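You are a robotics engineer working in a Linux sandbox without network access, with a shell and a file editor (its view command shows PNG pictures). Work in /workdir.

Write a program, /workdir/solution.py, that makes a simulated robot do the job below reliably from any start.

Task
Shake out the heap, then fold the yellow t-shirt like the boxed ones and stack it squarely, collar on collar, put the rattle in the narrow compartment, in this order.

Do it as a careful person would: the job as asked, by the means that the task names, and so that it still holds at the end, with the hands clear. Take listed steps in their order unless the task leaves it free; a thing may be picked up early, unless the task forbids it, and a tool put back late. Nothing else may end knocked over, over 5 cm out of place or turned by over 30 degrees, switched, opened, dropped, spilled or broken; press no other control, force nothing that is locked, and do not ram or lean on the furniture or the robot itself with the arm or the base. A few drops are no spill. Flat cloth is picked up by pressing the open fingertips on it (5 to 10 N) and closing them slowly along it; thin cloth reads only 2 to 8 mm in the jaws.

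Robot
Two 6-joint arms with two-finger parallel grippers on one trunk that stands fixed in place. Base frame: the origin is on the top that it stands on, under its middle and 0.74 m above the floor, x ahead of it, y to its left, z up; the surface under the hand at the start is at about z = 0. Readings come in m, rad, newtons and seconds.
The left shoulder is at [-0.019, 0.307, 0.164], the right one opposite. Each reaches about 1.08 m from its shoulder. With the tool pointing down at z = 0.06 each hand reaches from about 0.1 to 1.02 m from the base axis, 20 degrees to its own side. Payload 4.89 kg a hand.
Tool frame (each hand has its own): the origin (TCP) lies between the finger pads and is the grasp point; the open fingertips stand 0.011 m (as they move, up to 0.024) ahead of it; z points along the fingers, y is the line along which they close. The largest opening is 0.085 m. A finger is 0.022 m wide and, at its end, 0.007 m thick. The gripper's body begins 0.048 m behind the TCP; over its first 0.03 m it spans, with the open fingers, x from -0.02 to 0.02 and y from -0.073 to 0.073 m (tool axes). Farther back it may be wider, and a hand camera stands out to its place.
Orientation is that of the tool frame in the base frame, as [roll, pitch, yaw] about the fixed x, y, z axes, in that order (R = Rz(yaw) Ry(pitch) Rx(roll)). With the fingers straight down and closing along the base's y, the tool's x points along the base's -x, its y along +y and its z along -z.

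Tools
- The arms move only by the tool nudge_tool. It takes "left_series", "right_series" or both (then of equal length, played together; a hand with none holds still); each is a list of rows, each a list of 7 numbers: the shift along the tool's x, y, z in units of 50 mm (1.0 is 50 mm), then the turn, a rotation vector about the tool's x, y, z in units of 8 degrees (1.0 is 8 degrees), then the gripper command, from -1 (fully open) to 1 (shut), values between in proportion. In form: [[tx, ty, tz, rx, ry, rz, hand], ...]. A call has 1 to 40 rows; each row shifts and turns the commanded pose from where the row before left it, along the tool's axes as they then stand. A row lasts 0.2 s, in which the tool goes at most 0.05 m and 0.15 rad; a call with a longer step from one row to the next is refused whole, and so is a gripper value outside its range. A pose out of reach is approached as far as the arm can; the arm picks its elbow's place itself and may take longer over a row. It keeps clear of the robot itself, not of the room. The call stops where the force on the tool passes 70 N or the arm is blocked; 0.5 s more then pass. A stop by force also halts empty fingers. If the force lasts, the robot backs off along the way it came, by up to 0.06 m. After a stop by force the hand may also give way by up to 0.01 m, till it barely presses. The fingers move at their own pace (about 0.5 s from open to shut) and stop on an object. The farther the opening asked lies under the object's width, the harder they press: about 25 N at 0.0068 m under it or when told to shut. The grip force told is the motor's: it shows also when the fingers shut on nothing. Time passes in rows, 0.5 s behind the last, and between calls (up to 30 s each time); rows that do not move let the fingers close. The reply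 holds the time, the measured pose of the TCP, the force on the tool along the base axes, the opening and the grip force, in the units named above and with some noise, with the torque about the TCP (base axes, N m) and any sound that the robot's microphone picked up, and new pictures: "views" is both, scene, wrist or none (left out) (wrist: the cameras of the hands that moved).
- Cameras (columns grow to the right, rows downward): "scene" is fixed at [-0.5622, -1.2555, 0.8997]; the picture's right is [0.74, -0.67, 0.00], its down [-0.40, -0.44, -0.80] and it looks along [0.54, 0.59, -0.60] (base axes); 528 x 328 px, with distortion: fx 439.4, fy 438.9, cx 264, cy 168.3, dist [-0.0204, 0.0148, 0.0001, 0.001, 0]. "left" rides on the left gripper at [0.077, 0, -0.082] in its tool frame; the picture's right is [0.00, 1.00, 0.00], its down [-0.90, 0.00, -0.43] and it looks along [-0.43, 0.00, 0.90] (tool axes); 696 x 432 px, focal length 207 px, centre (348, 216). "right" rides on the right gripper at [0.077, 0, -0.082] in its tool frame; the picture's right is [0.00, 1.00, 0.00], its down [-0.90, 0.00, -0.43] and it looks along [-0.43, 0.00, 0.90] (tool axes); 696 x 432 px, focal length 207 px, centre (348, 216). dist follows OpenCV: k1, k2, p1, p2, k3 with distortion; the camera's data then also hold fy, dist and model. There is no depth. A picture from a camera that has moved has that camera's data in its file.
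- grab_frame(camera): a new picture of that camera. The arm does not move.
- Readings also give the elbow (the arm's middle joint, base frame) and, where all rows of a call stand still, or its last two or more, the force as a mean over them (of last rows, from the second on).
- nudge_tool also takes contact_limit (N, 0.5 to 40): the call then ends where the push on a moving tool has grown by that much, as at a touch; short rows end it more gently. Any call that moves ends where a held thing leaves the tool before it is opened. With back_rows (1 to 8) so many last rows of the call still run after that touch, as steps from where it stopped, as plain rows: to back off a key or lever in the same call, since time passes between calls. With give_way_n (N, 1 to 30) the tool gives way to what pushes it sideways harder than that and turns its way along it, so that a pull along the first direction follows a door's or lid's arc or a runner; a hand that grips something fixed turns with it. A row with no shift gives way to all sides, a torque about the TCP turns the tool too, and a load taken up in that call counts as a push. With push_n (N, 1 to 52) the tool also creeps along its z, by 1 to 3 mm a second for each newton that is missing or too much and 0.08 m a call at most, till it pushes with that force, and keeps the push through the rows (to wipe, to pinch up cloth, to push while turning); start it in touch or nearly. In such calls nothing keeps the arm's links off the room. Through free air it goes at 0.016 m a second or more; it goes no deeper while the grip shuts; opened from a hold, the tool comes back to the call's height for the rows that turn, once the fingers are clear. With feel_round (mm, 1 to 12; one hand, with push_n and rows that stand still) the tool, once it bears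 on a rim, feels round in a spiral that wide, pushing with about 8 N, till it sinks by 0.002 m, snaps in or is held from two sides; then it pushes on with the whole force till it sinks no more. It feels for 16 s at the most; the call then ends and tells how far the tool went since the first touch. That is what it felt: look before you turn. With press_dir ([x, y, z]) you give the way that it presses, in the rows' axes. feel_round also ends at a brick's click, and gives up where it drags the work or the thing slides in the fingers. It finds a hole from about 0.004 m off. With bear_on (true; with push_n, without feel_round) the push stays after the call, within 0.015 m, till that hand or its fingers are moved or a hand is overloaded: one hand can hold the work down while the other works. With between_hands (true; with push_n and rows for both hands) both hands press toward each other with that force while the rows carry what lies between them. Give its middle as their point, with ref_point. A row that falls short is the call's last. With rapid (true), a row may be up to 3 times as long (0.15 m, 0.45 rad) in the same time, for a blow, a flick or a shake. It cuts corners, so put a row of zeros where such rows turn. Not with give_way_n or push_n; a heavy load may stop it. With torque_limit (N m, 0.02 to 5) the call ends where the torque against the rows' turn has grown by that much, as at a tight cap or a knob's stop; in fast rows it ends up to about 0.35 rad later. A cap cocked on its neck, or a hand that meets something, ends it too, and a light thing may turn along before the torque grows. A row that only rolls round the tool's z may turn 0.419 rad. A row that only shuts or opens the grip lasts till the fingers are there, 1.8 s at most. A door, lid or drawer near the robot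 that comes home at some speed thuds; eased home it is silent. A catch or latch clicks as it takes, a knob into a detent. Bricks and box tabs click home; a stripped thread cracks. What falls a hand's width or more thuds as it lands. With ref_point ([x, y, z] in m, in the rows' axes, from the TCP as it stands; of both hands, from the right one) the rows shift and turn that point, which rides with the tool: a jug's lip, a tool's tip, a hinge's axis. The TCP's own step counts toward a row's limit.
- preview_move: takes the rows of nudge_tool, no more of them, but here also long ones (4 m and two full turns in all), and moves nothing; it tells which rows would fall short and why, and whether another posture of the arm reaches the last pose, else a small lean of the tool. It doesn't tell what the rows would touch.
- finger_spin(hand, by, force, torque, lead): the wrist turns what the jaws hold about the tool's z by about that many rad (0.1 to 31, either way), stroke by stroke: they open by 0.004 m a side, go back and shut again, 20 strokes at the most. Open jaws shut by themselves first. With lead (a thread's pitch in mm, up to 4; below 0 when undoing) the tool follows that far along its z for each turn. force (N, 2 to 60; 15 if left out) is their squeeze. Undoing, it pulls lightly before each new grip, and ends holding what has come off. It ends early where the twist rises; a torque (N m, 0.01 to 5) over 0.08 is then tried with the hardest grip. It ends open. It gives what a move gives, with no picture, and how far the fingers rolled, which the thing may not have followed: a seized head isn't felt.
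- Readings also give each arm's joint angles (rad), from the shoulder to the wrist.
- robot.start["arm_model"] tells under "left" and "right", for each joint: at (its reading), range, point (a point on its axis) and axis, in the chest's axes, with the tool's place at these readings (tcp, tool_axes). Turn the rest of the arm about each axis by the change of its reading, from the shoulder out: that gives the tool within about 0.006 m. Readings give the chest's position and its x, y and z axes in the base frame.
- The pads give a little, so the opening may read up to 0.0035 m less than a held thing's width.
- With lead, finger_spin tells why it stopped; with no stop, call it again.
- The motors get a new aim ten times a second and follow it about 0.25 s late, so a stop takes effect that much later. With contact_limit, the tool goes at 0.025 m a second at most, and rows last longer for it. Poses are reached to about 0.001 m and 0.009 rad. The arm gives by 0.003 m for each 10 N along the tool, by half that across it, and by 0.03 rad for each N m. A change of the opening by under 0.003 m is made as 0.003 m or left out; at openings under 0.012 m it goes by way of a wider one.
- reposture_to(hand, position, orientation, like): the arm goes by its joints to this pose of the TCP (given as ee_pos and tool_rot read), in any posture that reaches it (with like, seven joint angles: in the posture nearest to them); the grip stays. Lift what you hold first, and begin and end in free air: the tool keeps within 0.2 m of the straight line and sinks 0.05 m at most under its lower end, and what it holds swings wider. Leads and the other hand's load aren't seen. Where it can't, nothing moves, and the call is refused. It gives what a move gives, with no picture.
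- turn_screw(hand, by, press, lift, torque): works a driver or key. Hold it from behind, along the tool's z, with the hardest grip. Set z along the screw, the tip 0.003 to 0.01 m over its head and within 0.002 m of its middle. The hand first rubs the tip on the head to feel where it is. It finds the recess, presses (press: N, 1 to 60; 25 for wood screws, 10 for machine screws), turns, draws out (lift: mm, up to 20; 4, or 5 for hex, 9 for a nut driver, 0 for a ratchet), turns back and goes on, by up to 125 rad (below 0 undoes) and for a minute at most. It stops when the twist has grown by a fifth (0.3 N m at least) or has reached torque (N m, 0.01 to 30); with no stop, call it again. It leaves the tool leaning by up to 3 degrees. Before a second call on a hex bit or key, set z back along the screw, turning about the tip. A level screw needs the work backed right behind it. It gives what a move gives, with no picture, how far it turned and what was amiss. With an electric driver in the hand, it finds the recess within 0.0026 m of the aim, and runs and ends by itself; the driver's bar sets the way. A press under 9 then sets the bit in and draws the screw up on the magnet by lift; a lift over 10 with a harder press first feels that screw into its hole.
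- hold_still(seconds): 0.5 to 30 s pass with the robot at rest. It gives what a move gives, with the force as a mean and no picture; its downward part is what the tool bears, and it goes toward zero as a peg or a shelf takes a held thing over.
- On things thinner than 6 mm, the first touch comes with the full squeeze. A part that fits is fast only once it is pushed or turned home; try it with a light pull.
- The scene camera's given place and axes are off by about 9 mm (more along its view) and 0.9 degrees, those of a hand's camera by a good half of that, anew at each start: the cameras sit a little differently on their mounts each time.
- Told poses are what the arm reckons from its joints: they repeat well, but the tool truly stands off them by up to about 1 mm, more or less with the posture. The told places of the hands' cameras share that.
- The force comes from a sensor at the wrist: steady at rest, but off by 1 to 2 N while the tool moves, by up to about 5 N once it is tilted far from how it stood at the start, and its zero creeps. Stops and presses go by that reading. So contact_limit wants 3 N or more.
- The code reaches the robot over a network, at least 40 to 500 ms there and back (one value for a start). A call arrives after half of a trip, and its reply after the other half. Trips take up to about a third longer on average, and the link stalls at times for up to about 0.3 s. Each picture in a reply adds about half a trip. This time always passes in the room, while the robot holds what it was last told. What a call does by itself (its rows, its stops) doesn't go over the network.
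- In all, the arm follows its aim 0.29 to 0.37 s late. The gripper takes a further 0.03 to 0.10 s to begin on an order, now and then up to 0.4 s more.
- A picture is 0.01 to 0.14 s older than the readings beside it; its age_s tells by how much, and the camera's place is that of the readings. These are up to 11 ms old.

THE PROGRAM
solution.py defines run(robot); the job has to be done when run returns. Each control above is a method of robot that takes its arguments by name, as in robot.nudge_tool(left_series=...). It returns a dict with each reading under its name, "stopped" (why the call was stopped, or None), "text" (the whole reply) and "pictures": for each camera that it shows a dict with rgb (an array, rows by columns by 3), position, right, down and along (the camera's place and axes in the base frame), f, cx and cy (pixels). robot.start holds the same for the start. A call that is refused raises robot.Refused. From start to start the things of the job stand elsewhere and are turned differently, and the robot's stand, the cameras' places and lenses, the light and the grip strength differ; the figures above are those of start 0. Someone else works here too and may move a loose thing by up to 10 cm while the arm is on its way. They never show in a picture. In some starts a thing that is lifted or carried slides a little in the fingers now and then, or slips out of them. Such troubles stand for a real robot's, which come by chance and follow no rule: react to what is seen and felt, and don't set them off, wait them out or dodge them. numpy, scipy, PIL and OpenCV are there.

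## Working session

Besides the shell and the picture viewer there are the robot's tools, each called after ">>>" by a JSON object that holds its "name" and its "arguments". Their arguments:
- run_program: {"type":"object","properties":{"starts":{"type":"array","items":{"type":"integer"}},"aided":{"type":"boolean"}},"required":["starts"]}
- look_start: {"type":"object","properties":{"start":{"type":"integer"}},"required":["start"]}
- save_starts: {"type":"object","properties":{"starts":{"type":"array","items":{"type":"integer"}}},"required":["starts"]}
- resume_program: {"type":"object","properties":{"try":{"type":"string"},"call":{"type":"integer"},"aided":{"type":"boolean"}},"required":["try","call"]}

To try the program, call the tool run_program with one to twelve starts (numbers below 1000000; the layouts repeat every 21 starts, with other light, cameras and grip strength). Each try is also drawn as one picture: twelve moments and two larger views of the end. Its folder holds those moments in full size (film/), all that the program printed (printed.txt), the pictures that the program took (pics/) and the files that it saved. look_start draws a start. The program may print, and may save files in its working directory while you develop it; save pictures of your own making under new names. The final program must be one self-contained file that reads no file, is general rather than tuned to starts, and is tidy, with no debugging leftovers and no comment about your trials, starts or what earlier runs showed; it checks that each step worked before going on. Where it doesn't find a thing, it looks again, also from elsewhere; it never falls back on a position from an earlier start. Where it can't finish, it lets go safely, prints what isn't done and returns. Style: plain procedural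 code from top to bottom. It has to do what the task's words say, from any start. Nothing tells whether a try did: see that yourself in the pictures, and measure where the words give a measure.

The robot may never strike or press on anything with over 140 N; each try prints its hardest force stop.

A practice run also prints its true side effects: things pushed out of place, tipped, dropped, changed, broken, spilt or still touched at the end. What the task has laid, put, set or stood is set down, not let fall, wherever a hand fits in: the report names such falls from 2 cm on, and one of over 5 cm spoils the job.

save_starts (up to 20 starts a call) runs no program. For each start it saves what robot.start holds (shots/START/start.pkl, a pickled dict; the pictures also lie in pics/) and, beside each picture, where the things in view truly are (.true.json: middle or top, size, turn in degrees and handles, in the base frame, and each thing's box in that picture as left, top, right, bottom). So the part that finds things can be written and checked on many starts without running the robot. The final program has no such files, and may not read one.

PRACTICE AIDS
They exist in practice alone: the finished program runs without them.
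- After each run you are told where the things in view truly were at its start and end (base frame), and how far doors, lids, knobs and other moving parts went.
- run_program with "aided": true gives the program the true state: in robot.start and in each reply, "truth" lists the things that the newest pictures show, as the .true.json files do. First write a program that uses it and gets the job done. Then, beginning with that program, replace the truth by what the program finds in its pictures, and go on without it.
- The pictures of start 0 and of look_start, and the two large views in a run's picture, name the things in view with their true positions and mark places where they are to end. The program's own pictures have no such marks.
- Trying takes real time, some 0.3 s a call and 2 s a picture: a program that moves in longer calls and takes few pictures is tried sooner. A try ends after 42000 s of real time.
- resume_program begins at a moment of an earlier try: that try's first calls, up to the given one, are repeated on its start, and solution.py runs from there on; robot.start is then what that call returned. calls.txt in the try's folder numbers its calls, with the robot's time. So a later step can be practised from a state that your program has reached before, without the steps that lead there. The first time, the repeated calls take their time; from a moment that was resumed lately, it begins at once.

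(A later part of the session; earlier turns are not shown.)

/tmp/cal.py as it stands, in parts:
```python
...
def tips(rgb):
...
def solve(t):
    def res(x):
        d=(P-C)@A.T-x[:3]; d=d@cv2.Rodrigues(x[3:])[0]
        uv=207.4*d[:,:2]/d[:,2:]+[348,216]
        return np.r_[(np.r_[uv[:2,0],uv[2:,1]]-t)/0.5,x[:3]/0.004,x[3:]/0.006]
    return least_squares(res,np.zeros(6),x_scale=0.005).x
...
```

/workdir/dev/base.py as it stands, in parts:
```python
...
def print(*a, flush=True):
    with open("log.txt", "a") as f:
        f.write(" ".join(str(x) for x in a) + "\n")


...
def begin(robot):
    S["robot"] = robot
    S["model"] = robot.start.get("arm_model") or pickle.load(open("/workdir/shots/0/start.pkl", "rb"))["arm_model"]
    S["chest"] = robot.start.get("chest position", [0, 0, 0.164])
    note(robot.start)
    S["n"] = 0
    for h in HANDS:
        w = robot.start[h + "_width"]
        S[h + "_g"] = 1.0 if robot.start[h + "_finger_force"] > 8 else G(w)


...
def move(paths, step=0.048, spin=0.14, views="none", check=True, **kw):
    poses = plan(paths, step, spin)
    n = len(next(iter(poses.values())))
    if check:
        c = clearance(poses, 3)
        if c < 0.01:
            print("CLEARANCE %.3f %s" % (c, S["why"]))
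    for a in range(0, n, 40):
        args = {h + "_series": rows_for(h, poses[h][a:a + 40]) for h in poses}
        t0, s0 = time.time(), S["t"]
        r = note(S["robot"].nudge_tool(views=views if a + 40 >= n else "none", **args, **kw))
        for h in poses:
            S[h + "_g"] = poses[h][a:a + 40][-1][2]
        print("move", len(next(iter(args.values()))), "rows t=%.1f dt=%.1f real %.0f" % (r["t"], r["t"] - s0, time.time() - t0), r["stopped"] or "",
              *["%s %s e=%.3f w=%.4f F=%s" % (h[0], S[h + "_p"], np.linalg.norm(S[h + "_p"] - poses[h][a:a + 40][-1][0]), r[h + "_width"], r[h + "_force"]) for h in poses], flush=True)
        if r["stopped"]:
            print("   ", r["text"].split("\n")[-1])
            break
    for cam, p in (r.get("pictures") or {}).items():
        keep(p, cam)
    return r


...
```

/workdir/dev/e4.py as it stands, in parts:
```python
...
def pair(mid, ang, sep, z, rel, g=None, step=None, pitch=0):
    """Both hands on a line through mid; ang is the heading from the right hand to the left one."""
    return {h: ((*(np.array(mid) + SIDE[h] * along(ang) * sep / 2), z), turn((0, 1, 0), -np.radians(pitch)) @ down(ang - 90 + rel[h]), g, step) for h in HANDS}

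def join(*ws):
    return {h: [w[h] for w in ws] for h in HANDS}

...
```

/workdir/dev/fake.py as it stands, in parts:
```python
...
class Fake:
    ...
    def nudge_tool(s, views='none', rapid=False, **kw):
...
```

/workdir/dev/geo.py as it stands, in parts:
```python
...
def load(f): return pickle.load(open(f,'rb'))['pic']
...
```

View /workdir/v/a.png

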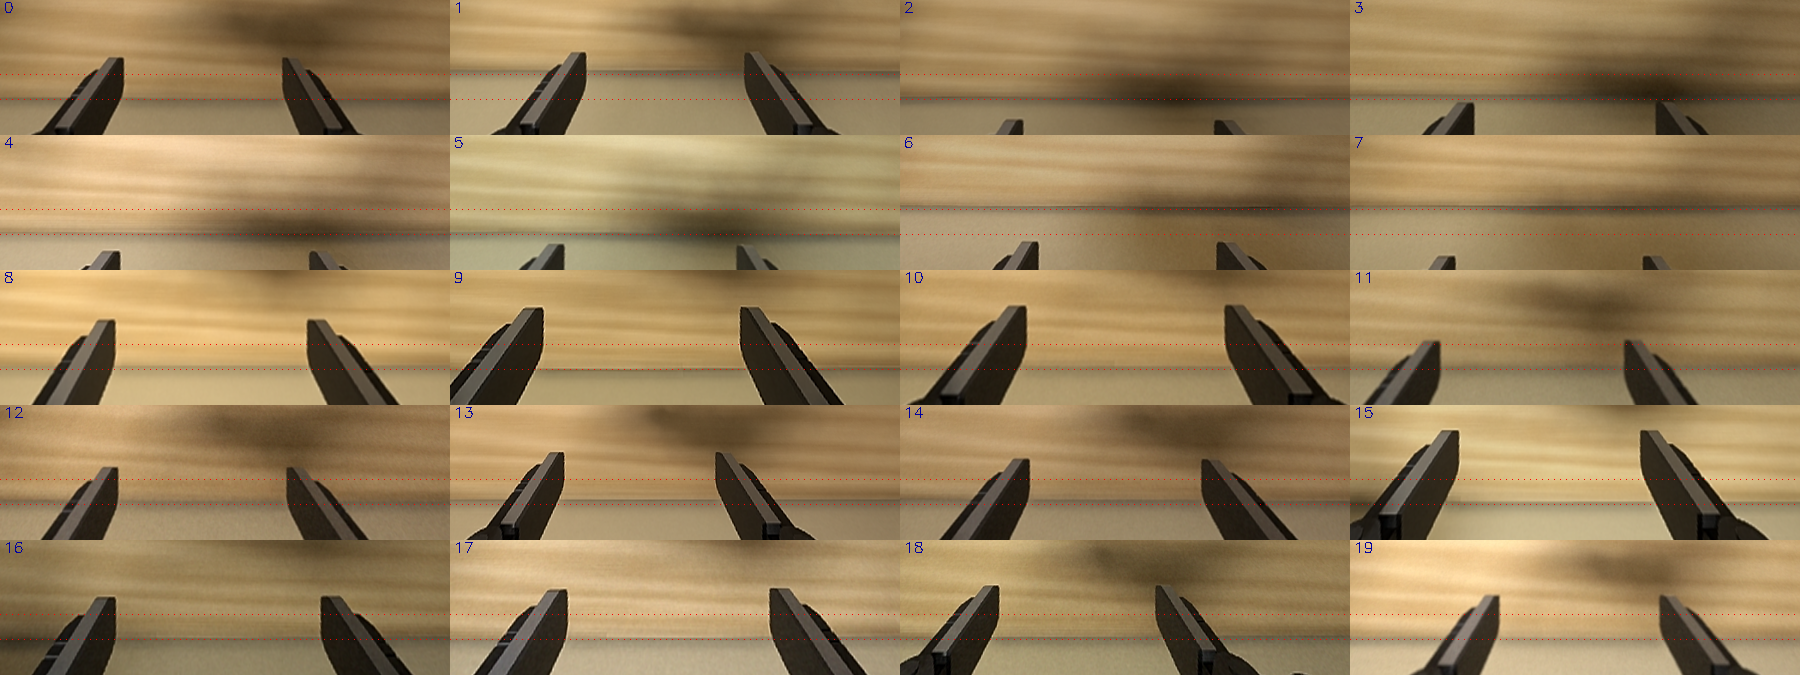

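```bash
mkdir -p /workdir/src; cd /workdir/src; cat > a_base.py <<'E'
"""Shake out the yellow t-shirt, fold it like the boxed ones, stack it on them, then put the rattle away.

A hand's pose is (x, y, z of the shut fingertips, yaw, lean toward x, lean toward y, opening): metres and degrees.
At yaw 0 the fingers close along y and the camera is on the robot's side.
"""
import cv2
import numpy as np
from scipy.ndimage import gaussian_filter1d
from scipy.optimize import least_squares
from scipy.spatial import cKDTree
from scipy.spatial.transform import Rotation

HANDS = ("left", "right")
SIDE = {"left": 1, "right": -1}
JOINTS = [0, 1, 3, 4, 5, 6]
UPRIGHT = np.diag([-1.0, 1.0, -1.0])
TIP = 0.024                                  # the shut fingertips stand this far ahead of the TCP
WIDE = 0.085                                 # the largest opening
MIDDLE = -0.04                               # y of the stretch of table that both hands reach well
SIDE_WALL, SHELF_DEPTH, SHELF_HEIGHT = 0.58, 0.235, 0.675
PIXEL = 0.0015                               # grain of the views from above
S = {}                                       # the robot, and what is known of it and of the room


class Trouble(Exception):
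    """A step did not go as planned."""


# ---------------------------------------------------------------- geometry

def unit(v):
    return np.asarray(v, float) / (np.linalg.norm(v) + 1e-12)


def heading(v):
    return float(np.degrees(np.arctan2(v[1], v[0])))


def along(degrees):
    return np.array([np.cos(np.radians(degrees)), np.sin(np.radians(degrees))])


def across(v):
    return np.array([-v[1], v[0]])


def wrap(angle, period=360.0):
    return (angle + period / 2) % period - period / 2


def turn(vector):
    return cv2.Rodrigues(np.asarray(vector, float))[0]


def turn_vector(matrix):
    return cv2.Rodrigues(matrix)[0].ravel()


def leaning(lean):
    return turn(np.radians([lean[1], -lean[0], 0]))


def tool_frame(pose):
    """The TCP and the tool's axes at a pose."""
    axes = leaning(pose[4:6]) @ turn([0, 0, np.radians(pose[3])]) @ UPRIGHT
    return pose[:3] - TIP * axes[:, 2], axes


def at(xy=None, z=None, yaw=None, lean=None, grip=None, pace=0.047):
    """A waypoint: what is left out stays as it is; pace is the longest step of a row on the way to it."""
    point = np.full(8, np.nan)
    for where, value in ((slice(0, 2), xy), (2, z), (3, yaw), (slice(4, 6), lean), (6, grip), (7, pace)):
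        if value is not None:
            point[where] = value
    return point


def chain(*stages):
    """Joins stages, each {hand: waypoints}, into one path; a hand with fewer waypoints waits."""
    path = {hand: [] for hand in HANDS if any(hand in stage for stage in stages)}
    for stage in stages:
        length = max(len(points) for points in stage.values())
        for hand in path:
            points = list(stage.get(hand, []))
            path[hand] += points + [at()] * (length - len(points))
    return path


def row_poses(path, spin=8.0):
    """The pose of each hand after every row of a path."""
    path = chain(path)
    now = {hand: S["pose"][hand] for hand in path}
    rows = {hand: [] for hand in path}
    for points in zip(*path.values()):
        goal, count = {}, 1
        for hand, point in zip(path, points):
            goal[hand] = np.where(np.isnan(point[:7]), now[hand], point[:7])
            change = goal[hand] - now[hand]
            tilt = np.linalg.norm(change[4:6])
            shift = np.linalg.norm(change[:3]) + TIP * np.radians(tilt)
            count = max(count, int(np.ceil(max(shift / point[7], np.hypot(change[3], tilt) / spin) - 1e-6)))
        for hand in path:
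            rows[hand] += [now[hand] + (goal[hand] - now[hand]) * (i + 1) / count for i in range(count)]
        now = goal
    return rows


# ---------------------------------------------------------------- the arms and the room they need

def arm_at(hand, angles):
    """The joints' points and axes, the TCP and the tool's axes at these joint angles."""
    model = S["model"][hand]
    rotation, shift, points, axes = np.eye(3), S["chest"], [], []
    for j in JOINTS:
        points.append(rotation @ model["point"][j] + shift)
        axes.append(unit(rotation @ model["axis"][j]))
        step = turn(axes[-1] * (angles[j] - model["at"][j]))
        rotation, shift = step @ rotation, step @ (shift - points[-1]) + points[-1]
    return np.array(points), np.array(axes), rotation @ model["tcp"] + shift, rotation @ np.array(model["tool_axes"]).T


def angles_for(hand, angles, pose):
    """The joint angles for a pose, found from nearby ones; None if it is out of reach."""
    angles, (goal, goal_axes) = angles.copy(), tool_frame(pose)
    low, high = np.array(S["model"][hand]["range"])[JOINTS].T
    for _ in range(25):
        points, axes, tcp, tool = arm_at(hand, angles)
        error = np.r_[goal - tcp, turn_vector(goal_axes @ tool.T)]
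        if np.abs(error).max() < 1e-3:
            return angles if np.all((angles[JOINTS] > low + 0.03) & (angles[JOINTS] < high - 0.03)) else None
        jacobian = np.vstack([np.cross(axes, tcp - points).T, axes.T])
        step = jacobian.T @ np.linalg.solve(jacobian @ jacobian.T + 1e-5 * np.eye(6), error)
        angles[JOINTS] += step * min(1, 0.4 / np.abs(step).max())
    return None


def arm_balls(hand, angles):
    """The arm's links as balls (x, y, z, radius)."""
    joint, _, tcp, tool = arm_at(hand, angles)
    offset, wrist = unit(joint[4] - joint[3]), unit(joint[5] - joint[4])
    elbow = joint[2] + offset * ((joint[3] - joint[2]) @ offset)
    balls = [(joint[1], 0.085), (joint[2], 0.08), (elbow, 0.065), (joint[3] - offset * 0.015, 0.055),
             ((joint[3] + joint[4]) / 2, 0.045), (joint[4] - wrist * 0.015, 0.055)]
    balls += [(joint[1] + (joint[2] - joint[1]) * part, 0.06) for part in (0.25, 0.5, 0.75)]
    balls += [(elbow + (joint[3] - elbow) * part, 0.048) for part in (0.2, 0.4, 0.6, 0.8)]
    balls += [(tcp + tool @ place, radius) for place, radius in (
        ((0, 0, -0.255), 0.055), ((0, 0, -0.19), 0.045), ((0, 0, -0.13), 0.045),
        ((0.085, 0, -0.10), 0.028), ((0, 0.04, -0.07), 0.031), ((0, -0.04, -0.07), 0.031))]
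    return np.array([(*centre, radius) for centre, radius in balls])


def room_gap(balls):
    """How far the balls keep from the walls, the shelf, the table and the robot's post."""
    x, y, z, radius = balls.T
    shelf = np.hypot(np.maximum(S["wall"] - SHELF_DEPTH - x, 0), np.maximum(SHELF_HEIGHT - z, 0))
    post = np.hypot(x + 0.3 * np.maximum(z - 0.1, 0), y) - 0.025
    bracket = np.linalg.norm(np.maximum(np.abs(balls[:, :3] - (0.01, 0, 0.08)) - (0.07, 0.03, 0.015), 0), axis=1)
    return float((np.min([S["wall"] - x, SIDE_WALL - y, shelf, post, bracket, z + 0.015], axis=0) - radius).min())


def clearance(path):
    """The least room that a path leaves around the arms; negative if it can't be followed."""
    rows, angles = row_poses(path), dict(S["angles"])
    balls = {hand: arm_balls(hand, angles[hand]) for hand in HANDS}
    least = 1.0
    for i in range(len(next(iter(rows.values()))))[::-2][::-1]:
        for hand in rows:
            angles[hand] = angles_for(hand, angles[hand], rows[hand][i])
            if angles[hand] is None:
                return -1.0
            balls[hand] = arm_balls(hand, angles[hand])
            least = min(least, room_gap(balls[hand]))
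        left, right = balls["left"][:, None], balls["right"][None]
        between = np.linalg.norm(left[..., :3] - right[..., :3], axis=2) - left[..., 3] - right[..., 3]
        least = min(least, between.min() - 0.01)
    return least


# ---------------------------------------------------------------- moving

def note(reply):
    for hand in HANDS:
        S["tool"][hand] = (np.array(reply[hand + "_ee_pos"], float),
                           Rotation.from_euler("xyz", reply[hand + "_tool_rot"]).as_matrix())
        S["angles"][hand] = np.array(reply[hand + "_joint angles"], float)
        S["force"][hand] = np.array(reply[hand + "_force"], float)
        S["width"][hand] = reply[hand + "_width"]


def measured_pose(hand):
    (tcp, axes), asked = S["tool"][hand], S["pose"][hand]
    lean = unit(axes[:2, 2]) * np.degrees(np.arccos(np.clip(-axes[2, 2], -1, 1)))
    yaw = heading((leaning(lean).T @ axes @ UPRIGHT)[:, 0])
    return np.r_[tcp + TIP * axes[:, 2], asked[3] + wrap(yaw - asked[3]), lean, asked[6]]


def begin(robot):
    S.update(robot=robot, model=robot.start["arm_model"], chest=np.array(robot.start["chest position"], float),
             tool={}, angles={}, force={}, width={}, pose={}, marks={hand: [] for hand in HANDS}, wall=0.68)
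    note(robot.start)
    for hand in HANDS:
        S["pose"][hand] = np.r_[np.zeros(6), S["width"][hand]]
        S["pose"][hand] = measured_pose(hand)


def series(hand, poses):
    """Rows for nudge_tool. A hand that presses on something stands off the pose it was last told."""
    place, axes = tool_frame(S["pose"][hand]) if np.linalg.norm(S["force"][hand]) > 2.5 else S["tool"][hand]
    rows = []
    for pose in poses:
        next_place, next_axes = tool_frame(pose)
        rows.append(np.r_[axes.T @ (next_place - place) / 0.05, turn_vector(axes.T @ next_axes) / np.radians(8),
                          np.clip(1 - 2 * pose[6] / WIDE, -1, 1)].tolist())
        place, axes = next_place, next_axes
    return rows


def move(path, **options):
    """Follows a path. Tells whether it ended early at a touch that was asked for; any other stop is Trouble."""
    rows = row_poses(path, 22.0 if options.get("rapid") else 7.8)
    for first in range(0, len(next(iter(rows.values()))), 40):
        part = {hand: poses[first:first + 40] for hand, poses in rows.items()}
        try:
            reply = S["robot"].nudge_tool(views="none", **options,
                                          **{hand + "_series": series(hand, part[hand]) for hand in part})
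        except S["robot"].Refused as refusal:
            raise Trouble("a move was refused: %s" % refusal)
        note(reply)
        astray = False
        for hand in part:
            S["pose"][hand] = part[hand][-1]
            astray |= np.linalg.norm(measured_pose(hand)[:3] - S["pose"][hand][:3]) > 0.02
        if reply["stopped"] or astray:
            S["pose"].update({hand: measured_pose(hand) for hand in part})
            if "contact_limit" in options and reply["stopped"]:
                return True
            raise Trouble("a move ended early: %s" % (reply["stopped"] or "it fell short"))
    return False


REST = {"left": at((0.42, 0.36), 0.20, -10, (0, 0), WIDE), "right": at((0.42, -0.44), 0.20, 10, (0, 0), WIDE)}


def routes(goals):
    """Ways through free air to the goals, the shortest first; a hand without a goal goes to rest."""
    goals = {**REST, **goals}
    up = {hand: [at(z=np.clip(S["pose"][hand][2], 0.13, 0.33))] for hand in HANDS}
    over = {hand: [np.r_[goal[:2], np.clip(goal[2], 0.13, 0.33), goal[3:]]] for hand, goal in goals.items()}
    down = {hand: [goal] for hand, goal in goals.items()}
    yield chain(up, over, down)
    for first, second in (HANDS, HANDS[::-1]):
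        yield chain(up, {first: over[first]}, {second: over[second]}, down)
    yield chain(up, {hand: [REST[hand]] for hand in HANDS}, over, down)


def route(goals, then=None):
    """A clear way to the goals that also leaves the path behind it clear, with the room it leaves; or None."""
    best = None
    for way in routes(goals):
        room = clearance(chain(way, then) if then else way)
        if room > 0.002 and (best is None or room > best[1]):
            best = (way, room)
        if room > 0.012:
            break
    return best


def travel(goals):
    found = route(goals)
    if found is None:
        raise Trouble("no clear way for the hands")
    move(found[0])


E
cat > b_see.py <<'E'
# ---------------------------------------------------------------- pictures

def project(picture, points):
    ray = np.asarray(points, float) - picture["position"]
    depth = np.maximum(ray @ picture["along"], 1e-3)
    return np.stack([picture["cx"] + picture["f"] * (ray @ picture["right"]) / depth,
                     picture["cy"] + picture["f"] * (ray @ picture["down"]) / depth], -1)


def remounted(picture, error):
    """The picture with its camera shifted and turned by an error of the mount, given in the camera's axes."""
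    axes = np.array([picture["right"], picture["down"], picture["along"]], float)
    right, down, ahead = turn(error[3:]).T @ axes
    return {**picture, "position": picture["position"] + error[:3] @ axes, "right": right, "down": down, "along": ahead}


def expected_marks(picture, hand):
    """Where the open fingers should show: the columns of their inner corners, then the rows of their tips."""
    tcp, axes = S["tool"][hand]
    corners = np.array([(x, side * WIDE / 2, 0.010) for x in (-0.011, 0.009) for side in (-1, 1)])
    pixels = project(picture, tcp + corners @ axes.T)
    return np.r_[pixels[:2, 0], pixels[2:, 1]]


def finger_marks(rgb, expected):
    """Where the open fingers do show, or None if they don't stand out."""
    marks = np.zeros(4)
    for i, inward in enumerate((1, -1)):
        column, row = int(expected[i]) - 55, int(expected[i + 2]) - 45
        patch = rgb[row:row + 105, column:column + 110].max(2).astype(np.float32)[:, ::inward]
        patch = cv2.resize(patch, None, fx=4, fy=4, interpolation=cv2.INTER_LINEAR)
        dark, light = np.percentile(patch, 3), np.median(patch[:, -100:])
        finger = largest_part(patch < dark + 0.4 * (light - dark))
        if light < 1.6 * dark or not finger.any():
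            return None
        top = np.flatnonzero(finger.any(1))[0]
        inner = np.flatnonzero(finger[top:top + 140].any(0))[-1] + 1
        marks[i], marks[i + 2] = column + 55 + inward * (inner / 4 - 55), row + top / 4
    return marks if abs(marks[2] - marks[3]) < 4 and np.abs(marks - expected).max() < 32 else None


def take_picture(hand):
    """A picture from an open hand. The fingers in it tell how the camera truly sits on its mount."""
    picture = dict(S["robot"].grab_frame(camera=hand)["pictures"][hand])
    marks = finger_marks(picture["rgb"], expected_marks(picture, hand))
    if marks is not None:
        S["marks"][hand].append(marks)
    if S["marks"][hand]:
        seen, spread = np.median(S["marks"][hand], axis=0), np.repeat([0.004, 0.006], 3)
        error = least_squares(lambda e: np.r_[2 * (expected_marks(remounted(picture, e * spread), hand) - seen), e],
                              np.zeros(6), diff_step=1e-3).x
        picture = remounted(picture, error * spread)
    left, right, _, tip = expected_marks(picture, hand)
    row, column = np.indices(picture["rgb"].shape[:2])
    outside = np.maximum(np.maximum(left - column, column - right) - 25, 0)
    free = (row < tip - 5 + 0.55 * outside) | ((column > left + 5) & (column < right - 5) & (row < tip + 85))
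    free = cv2.distanceTransform(np.pad(free, 1).astype(np.uint8), cv2.DIST_L2, 3)[1:-1, 1:-1]
    picture.update(free=np.clip((free - 1) / 15, 0, 1), cx=picture["cx"] - 0.5, cy=picture["cy"] - 0.5)
    return picture


def look_from(poses):
    travel(poses)
    return [take_picture(hand) for hand in poses]


def from_above(picture, image, area, z):
    """An image as it would show from straight above on the level z: rows run along x, columns along y."""
    x, y = np.meshgrid(np.arange(area[0], area[2], PIXEL), np.arange(area[1], area[3], PIXEL), indexing="ij")
    pixels = project(picture, np.stack([x, y, np.full_like(x, z)], -1)).clip(-10, 5000).astype(np.float32)
    return cv2.remap(image.astype(np.float32), pixels[..., 0], pixels[..., 1], cv2.INTER_LINEAR)


def blend(pictures, images, area, z):
    """One view from above out of several; the camera that stands nearest over a place counts most."""
    total, weights = 0, 0
    x, y = np.meshgrid(np.arange(area[0], area[2], PIXEL), np.arange(area[1], area[3], PIXEL), indexing="ij")
    for picture, image in zip(pictures, images):
        off = np.hypot(x - picture["position"][0], y - picture["position"][1])
        weight = from_above(picture, picture["free"], area, z) * np.exp(-np.minimum(off, 0.8) / 0.04)
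        total, weights = total + from_above(picture, image, area, z) * weight, weights + weight
    return total / (weights + 1e-20), weights > 1e-12


def log_colours(picture, blur=0.7):
    return np.moveaxis(np.log(cv2.GaussianBlur(picture["rgb"].astype(np.float32), (0, 0), blur) + 6), 2, 0)


def largest_part(mask):
    count, labels, stats, _ = cv2.connectedComponentsWithStats(mask.astype(np.uint8))
    return labels == 1 + stats[1:, 4].argmax() if count > 1 else np.zeros(mask.shape, bool)


def opened(mask, size):
    return cv2.morphologyEx(mask.astype(np.uint8), cv2.MORPH_OPEN, np.ones((size, size), np.uint8)) > 0


def places(mask, area):
    return np.argwhere(mask) * PIXEL + area[:2]


def resample(points, step=0.003):
    """Even steps round a closed line, counterclockwise, and the outward normal at each."""
    if np.sum(points[:, 0] * np.roll(points[:, 1], -1) - points[:, 1] * np.roll(points[:, 0], -1)) < 0:
        points = points[::-1]
    closed = np.vstack([points, points[:1]])
    length = np.r_[0, np.cumsum(np.linalg.norm(np.diff(closed, axis=0), axis=1))]
    points = np.stack([np.interp(np.arange(0, length[-1], step), length, closed[:, k]) for k in (0, 1)], 1)
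    tangent = np.roll(points, -1, 0) - np.roll(points, 1, 0)
    return points, np.c_[tangent[:, 1], -tangent[:, 0]] / (np.linalg.norm(tangent, axis=1, keepdims=True) + 1e-9)


def shape_of(mask, area):
    """The largest patch of a mask, holes filled: its mask, the points inside it, its outline and normals."""
    contours = cv2.findContours(largest_part(mask).astype(np.uint8), cv2.RETR_EXTERNAL, cv2.CHAIN_APPROX_NONE)[0]
    if not contours or len(contours[0]) < 20:
        return None
    filled = cv2.drawContours(np.zeros(mask.shape, np.uint8), contours, 0, 1, -1) > 0
    line, normals = resample(gaussian_filter1d(contours[0][:, 0, ::-1] * PIXEL + area[:2], 1.2, axis=0, mode="wrap"))
    return {"mask": filled, "area": area, "inside": places(filled, area)[::7], "size": filled.sum() * PIXEL ** 2,
            "outline": line + normals * PIXEL / 2, "normals": normals}


def covers(shape, points):
    index = np.round((np.asarray(points) - shape["area"][:2]) / PIXEL).astype(int)
    index = np.clip(index, 0, np.array(shape["mask"].shape) - 1)
    return shape["mask"][index[..., 0], index[..., 1]]


def find_wall(picture):
    """The x at which the table meets the wall ahead: the sharpest straight drop in the wood's colour."""
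    area = (0.58, -0.40, 0.86, 0.40)
    red, green, blue = log_colours(picture)
    warmth = from_above(picture, red - blue + 0.5 * green, area, 0.0)
    seen = from_above(picture, picture["free"], area, 0.0) > 0.5
    drop = np.ma.masked_array(warmth[:-4] - warmth[4:], ~(seen[:-4] & seen[4:]))
    drop = np.where(drop.count(1) > 60, np.ma.median(drop, axis=1).filled(0), 0)
    sharp = drop - gaussian_filter1d(drop, 8)
    return area[0] + (sharp.argmax() + 2) * PIXEL if sharp.max() > 0.02 else None


def yellowness(picture):
    """About 0 on the table and 1 on the yellow cloth, whatever the light and the camera's cast."""
    red, green, blue = log_colours(picture)
    lit = (red > np.log(45)) & (picture["free"] > 0)
    tint = 2 * green - red - blue
    tint = tint - np.percentile(tint[lit & (red > np.median(red[lit]))], 35)
    core = largest_part(opened((tint > 0.35) & lit & (red > green), 3))
    return np.where(lit, tint / (np.median(tint[core]) if core.sum() > 100 else 0.5), 0).clip(-1, 1.2)


def find_cloth(pictures, z=0.005):
    """The yellow cloth as seen from above, or None; "whole" tells that all of its rim was in view."""
    area = (-0.10, -1.0, S["wall"] - 0.004, 0.56)
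    yellow, seen = blend(pictures, [yellowness(picture) for picture in pictures], area, z)
    cloth = shape_of(opened(yellow > 0.55, 3), area)
    if cloth is None or cloth["size"] < 0.008:
        return None
    cloth["whole"] = seen[cv2.dilate(cloth["mask"].astype(np.uint8), np.ones((7, 7), np.uint8)) > 0].all()
    colours = [log_colours(picture) for picture in pictures]
    redness = blend(pictures, [red - green for red, green, _ in colours], area, z)[0]
    inner = opened(cv2.erode(cloth["mask"].astype(np.uint8), np.ones((7, 7), np.uint8)), 3)
    cloth["print"] = places(opened(inner & (redness > np.median(redness[cloth["mask"]]) + 0.2), 2), area)
    return cloth


# ---------------------------------------------------------------- reading the shirt

# Half of a flat t-shirt's outline: u runs from the collar to the hem, v to the side; with each stretch's name and weight.
PATTERN = [(0.012, 0.0, "collar", 3), (0.009, 0.030, "collar", 3), (0.0, 0.050, "collar", 3),
           (0.011, 0.058, "shoulder", 2), (0.044, 0.133, "sleeve", 1.5), (0.075, 0.190, "sleeve", 1.5),
           (0.120, 0.245, "cuff", 1.5), (0.196, 0.187, "cuff", 1.5), (0.176, 0.153, "side", 0.7),
           (0.430, 0.154, "hem", 0.7), (0.430, 0.0, "hem", 0.7)]
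LENGTH, HALF_WIDTH = PATTERN[-2][:2]


def pattern():
    """The whole outline in even steps, with the normal, name and weight of each point."""
    half = np.array([corner[:2] for corner in PATTERN])
    points, normals = resample(np.vstack([half, half[-2:0:-1] * (1, -1)]))
    fine = np.vstack([np.linspace(a, b, 50, endpoint=False) for a, b in zip(half, half[1:])])
    stretch = cKDTree(fine).query(np.c_[points[:, 0], np.abs(points[:, 1])])[1] // 50
    return points, normals, np.array([PATTERN[i][2] for i in stretch]), np.array([PATTERN[i][3] for i in stretch])


def on_shirt(shirt, u, v):
    return shirt["origin"] + np.multiply.outer(u, shirt["axis"]) + np.multiply.outer(v, across(shirt["axis"]))


def in_shirt(shirt, points):
    return (np.asarray(points) - shirt["origin"]) @ np.c_[shirt["axis"], across(shirt["axis"])]


def settle_pattern(cloth, tree, shirt, points, normals, weights):
    """Slides the pattern onto the stretches of the outline near it; tells how well each of its points matches."""
    for reach in (0.010, 0.008, 0.006, 0.005, 0.005, 0.004, 0.004, 0.004):
        here = on_shirt(shirt, *points.T)
        facing = on_shirt(shirt, *normals.T) - shirt["origin"]
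        distance, nearest = tree.query(np.c_[here, 0.012 * facing])
        normal = cloth["normals"][nearest]
        gap = np.sum((cloth["outline"][nearest] - here) * normal, 1)
        weight = np.sqrt(weights) * np.exp(-0.25 * (distance / (reach + 0.003)) ** 2)
        centre = np.average(here, axis=0, weights=weight + 1e-9)
        arms = np.c_[normal, np.sum(across((here - centre).T).T * normal, 1)] * weight[:, None]
        step = np.linalg.solve(arms.T @ arms + np.diag([0.3, 0.3, 0.003]), arms.T @ (gap * weight))
        swing = turn([0, 0, step[2]])[:2, :2]
        shirt = {"origin": centre + step[:2] + swing @ (shirt["origin"] - centre), "axis": swing @ shirt["axis"]}
    return shirt, np.exp(-0.5 * (distance / 0.008) ** 4)


def read_shirt(cloth):
    """Where the shirt's pattern fits the outline best, and how much of each of its stretches shows there."""
    points, normals, names, weights = pattern()
    rim, rim_normals = cloth["outline"], cloth["normals"]
    low, guesses = rim.min(0) - 0.5, []
    for angle in range(0, 360, 4):
        axes = np.array([along(angle), across(along(angle))])
        i, j = np.nonzero(normals @ axes @ rim_normals.T > 0.96)
        cell = ((rim[j] - (points @ axes)[i] - low) / 0.006).astype(int).clip(0, 299)
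        votes = np.bincount(cell @ (300, 1), weights[i], 90000).reshape(300, 300)
        votes = cv2.GaussianBlur(votes, (0, 0), 0.9)
        peak = np.unravel_index(votes.argmax(), votes.shape)
        guesses.append((votes[peak], {"origin": low + (np.array(peak) + 0.5) * 0.006, "axis": axes[0]}))
    tree, best = cKDTree(np.c_[rim, 0.012 * rim_normals]), None
    flat = cv2.fillPoly(np.zeros((300, 300), np.uint8), [np.int32((points[:, ::-1] + 0.5) / 0.004)], 1)
    flat = cv2.dilate(flat, np.ones((5, 5), np.uint8))
    for _, guess in sorted(guesses, key=lambda pair: -pair[0])[:24]:
        shirt, match = settle_pattern(cloth, tree, guess, points, normals, weights)
        cell = ((in_shirt(shirt, cloth["inside"]) + 0.5) / 0.004).astype(int).clip(0, 299)
        shirt["astray"] = cloth["size"] * np.mean(flat[cell[:, 0], cell[:, 1]] == 0)
        shirt["score"] = 0.003 * match @ weights - 20 * shirt["astray"]
        shirt["shows"] = {name: [match[(names == name) & (points[:, 1] * side > 0)].mean() for side in (-1, 1)]
                          for name in set(names)}
        if best is None or shirt["score"] > best["score"]:
            best = shirt
    best["front_up"] = len(cloth["print"]) * PIXEL ** 2 > 0.00005
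    return best


def tip_of(cloth, point, inset=0.02):
    """The place to pinch a tip of the outline, and the heading from it into the cloth."""
    offset = cloth["inside"] - point
    inward = unit(offset[np.linalg.norm(offset, axis=1) < 0.05].mean(0))
    return point + inward * inset, heading(inward)


def loose_ends(cloth):
    """The outline's tips, first those that stick out most and so have least of the cloth on them."""
    crowd = cKDTree(cloth["inside"]).query_ball_point(cloth["outline"], 0.045, return_length=True)
    ends = []
    for point in cloth["outline"][np.argsort(crowd)]:
        if all(np.linalg.norm(point - end) > 0.06 for end in ends):
            ends.append(point)
    return ends[:6]


def far_ends(cloth):
    rim = cloth["outline"]
    apart = np.linalg.norm(rim[:, None] - rim[None], axis=2)
    return rim[list(np.unravel_index(apart.argmax(), apart.shape))]


E
cat > /workdir/dev/off.py <<'E'
# offline helpers: load the source parts and feed them saved pictures
import sys, pickle, glob, time, json, os
from PIL import Image
for f in sorted(glob.glob('/workdir/src/[a-y]_*.py')): exec(compile(open(f).read(), f, 'exec'))
np.set_printoptions(precision=3, suppress=True, linewidth=200)
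class Rb:
    class Refused(Exception): pass
    def __init__(s, st): s.start=pickle.load(open(f'/workdir/shots/{st%21 if st%21<20 else 0}/start.pkl','rb'))
    def grab_frame(s, camera): return {'pictures':{camera:s.pic}}
def feed(pic, hand='right'):
    A=np.array([[0,1,0],[-0.9026,0,-0.4305],[-0.4305,0,0.9026]]); B=np.array([pic['right'],pic['down'],pic['along']])
    R=B.T@A; S['tool'][hand]=(pic['position']-R@[0.077,0,-0.082],R); S['robot'].pic=pic
    return take_picture(hand)
def old(f, hand='right'): return feed(pickle.load(open(f,'rb'))['pic'],hand)
def rgb_top(pics, area, z=0.005):
    return np.dstack([blend(pics,[p['rgb'][...,k] for p in pics],area,z)[0] for k in range(3)]).clip(0,255).astype(np.uint8).copy()
def dots(im, area, pts, c, r=0):
    for q in np.atleast_2d(pts): cv2.circle(im,(int(round((q[1]-area[1])/PIXEL)),int(round((q[0]-area[0])/PIXEL))),r,c,1)
def sheet(out, ims, cols, sc=1):
    h=max(i.shape[0] for i in ims); w=max(i.shape[1] for i in ims)
    ims=[np.pad(i,((0,h-i.shape[0]),(0,w-i.shape[1]),(0,0))) for i in ims]
    while len(ims)%cols: ims.append(ims[0]*0)
    im=np.vstack([np.hstack(ims[i:i+cols]) for i in range(0,len(ims),cols)])
    if sc!=1: im=cv2.resize(im,None,fx=sc,fy=sc,interpolation=cv2.INTER_AREA if sc<1 else cv2.INTER_CUBIC)
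    Image.fromarray(im).save(out)
def label(im,t,y=12): cv2.putText(im,t,(3,y),0,0.42,(0,0,160))
def shows(sh): return ' '.join('%s %.1f/%.1f'%(k[:3],*sh['shows'][k]) for k in ('collar','shoulder','sleeve','cuff','side','hem'))
E
cd /workdir; cat > /tmp/b.py <<'E'
exec(open('/workdir/dev/off.py').read())
for s in range(20):
    begin(Rb(s)); p=feed(S['robot'].start['pictures']['left'],'left'); print(s, find_wall(p), len(S['marks']['left']), end=' | ')
print()
ims=[]; area=(0.15,-0.38,0.74,0.30)
for f in sorted(glob.glob('runs/007_start*/p010_two.pkl'))+sorted(glob.glob('runs/007_start[2345]/p*_k?.pkl'))+sorted(glob.glob('runs/007_start[01]/p004_one.pkl')):
    begin(Rb(0)); S['wall']=0.74; p=old(f); t0=time.time(); c=find_cloth([p]); t1=time.time(); sh=read_shirt(c); t2=time.time()
    print(f[5:], '%.2f %.2f'%(t1-t0,t2-t1), c['whole'], 'size %.3f score %.2f astray %.4f'%(c['size'],sh['score'],sh['astray']), len(c['print']), shows(sh))
    im=rgb_top([p],area); dots(im,area,c['outline'],(255,0,0)); dots(im,area,on_shirt(sh,*pattern()[0].T),(0,0,255)); label(im,f[5:]); ims.append(im)
sheet('v/a.png',ims,4)
ims=[]
for f in sorted(glob.glob('runs/006_start*/p001_right.pkl')):
    s=int(f.split('start')[1].split('/')[0]); begin(Rb(s)); S['wall']=0.693 if s in(1,6,7) else 0.745; p=old(f); c=find_cloth([p]); m=c['inside'].mean(0); area=(m[0]-0.18,m[1]-0.2,m[0]+0.18,m[1]+0.2)
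    im=rgb_top([p],area); dots(im,area,c['outline'],(255,0,0))
    for k,e in enumerate(loose_ends(c)[:3]):
        q,a=tip_of(c,e); dots(im,area,[q,q+along(a)*0.01],[(0,0,255),(0,150,0),(0,0,0)][k],3)
    label(im,'%d %s'%(s,c['whole'])); ims.append(im)
sheet('v/b.png',ims,6)
E
python /tmp/b.py
```

```text
0 0.745 1 | 1 0.691 1 | 2 0.7434999999999999 1 | 3 0.7404999999999999 0 | 4 0.745 1 | 5 0.7464999999999999 0 | 6 0.6925 1 | 7 0.691 1 | 8 0.742 1 | 9 0.7464999999999999 1 | 10 0.742 1 | 11 0.7404999999999999 1 | 12 0.7404999999999999 1 | 13 0.7374999999999999 1 | 14 0.739 1 | 15 0.7434999999999999 1 | 16 0.745 1 | 17 0.745 1 | 18 0.742 1 | 19 0.745 1 | 
007_start0/p010_two.pkl 0.12 0.21 False size 0.082 score 1.24 astray 0.0000 0 col 1.0/0.8 sho 1.0/0.9 sle 1.0/0.1 cuf 1.0/0.0 sid 0.8/0.0 hem 0.0/0.0
007_start1/p010_two.pkl 0.08 0.19 False size 0.074 score 1.21 astray 0.0000 0 col 1.0/1.0 sho 1.0/1.0 sle 1.0/0.0 cuf 1.0/0.0 sid 0.5/0.0 hem 0.0/0.0
007_start2/p010_two.pkl 0.10 0.19 False size 0.084 score 1.28 astray 0.0000 0 col 1.0/0.9 sho 1.0/1.0 sle 1.0/0.3 cuf 1.0/0.0 sid 0.5/0.0 hem 0.0/0.0
007_start3/p010_two.pkl 0.08 0.19 False size 0.070 score 1.01 astray 0.0000 0 col 1.0/0.8 sho 1.0/0.1 sle 1.0/0.0 cuf 1.0/0.0 sid 0.4/0.0 hem 0.0/0.0
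007_start4/p010_two.pkl 0.08 0.19 False size 0.076 score 1.20 astray 0.0000 0 col 1.0/0.9 sho 1.0/1.0 sle 1.0/0.0 cuf 0.9/0.2 sid 0.4/0.0 hem 0.0/0.0
007_start5/p010_two.pkl 0.07 0.19 False size 0.075 score 1.10 astray 0.0000 0 col 1.0/1.0 sho 1.0/0.4 sle 1.0/0.0 cuf 0.9/0.0 sid 0.5/0.0 hem 0.0/0.0
007_start2/p016_k0.pkl 0.08 0.20 False size 0.096 score 0.71 astray 0.0019 0 col 0.3/0.9 sho 1.0/0.1 sle 0.8/0.0 cuf 0.5/0.0 sid 0.1/0.2 hem 0.0/0.0
007_start2/p022_k1.pkl 0.08 0.20 False size 0.098 score 0.63 astray 0.0000 132 col 0.0/0.0 sho 0.0/0.0 sle 0.0/0.0 cuf 0.0/0.8 sid 0.6/1.0 hem 0.7/1.0
007_start3/p016_k0.pkl 0.08 0.19 False size 0.083 score 0.55 astray 0.0006 0 col 0.0/0.2 sho 0.2/1.0 sle 0.0/1.0 cuf 0.1/0.4 sid 0.0/0.1 hem 0.0/0.0
007_start3/p022_k1.pkl 0.10 0.20 False size 0.111 score 0.93 astray 0.0000 0 col 1.0/0.5 sho 1.0/0.8 sle 0.5/0.5 cuf 0.0/0.0 sid 0.4/0.3 hem 0.0/0.0
007_start4/p016_k0.pkl 0.08 0.19 False size 0.041 score 0.49 astray 0.0040 0 col 0.0/0.2 sho 0.3/1.0 sle 0.5/0.5 cuf 0.5/0.0 sid 0.0/0.0 hem 0.0/0.0
007_start4/p022_k1.pkl 0.08 0.19 False size 0.049 score 0.46 astray 0.0015 0 col 0.8/0.6 sho 0.0/0.4 sle 0.0/0.1 cuf 0.0/0.0 sid 0.0/0.6 hem 0.0/0.0
007_start5/p016_k0.pkl 0.08 0.19 False size 0.063 score 0.64 astray 0.0012 0 col 0.5/0.8 sho 0.9/0.2 sle 0.2/0.0 cuf 0.7/0.0 sid 0.3/0.0 hem 0.0/0.0
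007_start5/p022_k1.pkl 0.08 0.17 False size 0.052 score 0.57 astray 0.0013 0 col 0.0/0.4 sho 0.0/1.0 sle 0.0/0.9 cuf 0.0/0.6 sid 0.0/0.1 hem 0.0/0.0
007_start0/p004_one.pkl 0.08 0.18 True size 0.059 score 0.75 astray 0.0000 0 col 0.0/0.8 sho 0.8/1.0 sle 0.8/0.3 cuf 0.2/0.2 sid 0.0/0.0 hem 0.0/0.0
007_start1/p004_one.pkl 0.08 0.18 True size 0.055 score 0.77 astray 0.0018 0 col 0.9/0.8 sho 0.7/0.5 sle 1.0/0.0 cuf 0.3/0.0 sid 0.0/0.0 hem 0.0/0.0
```

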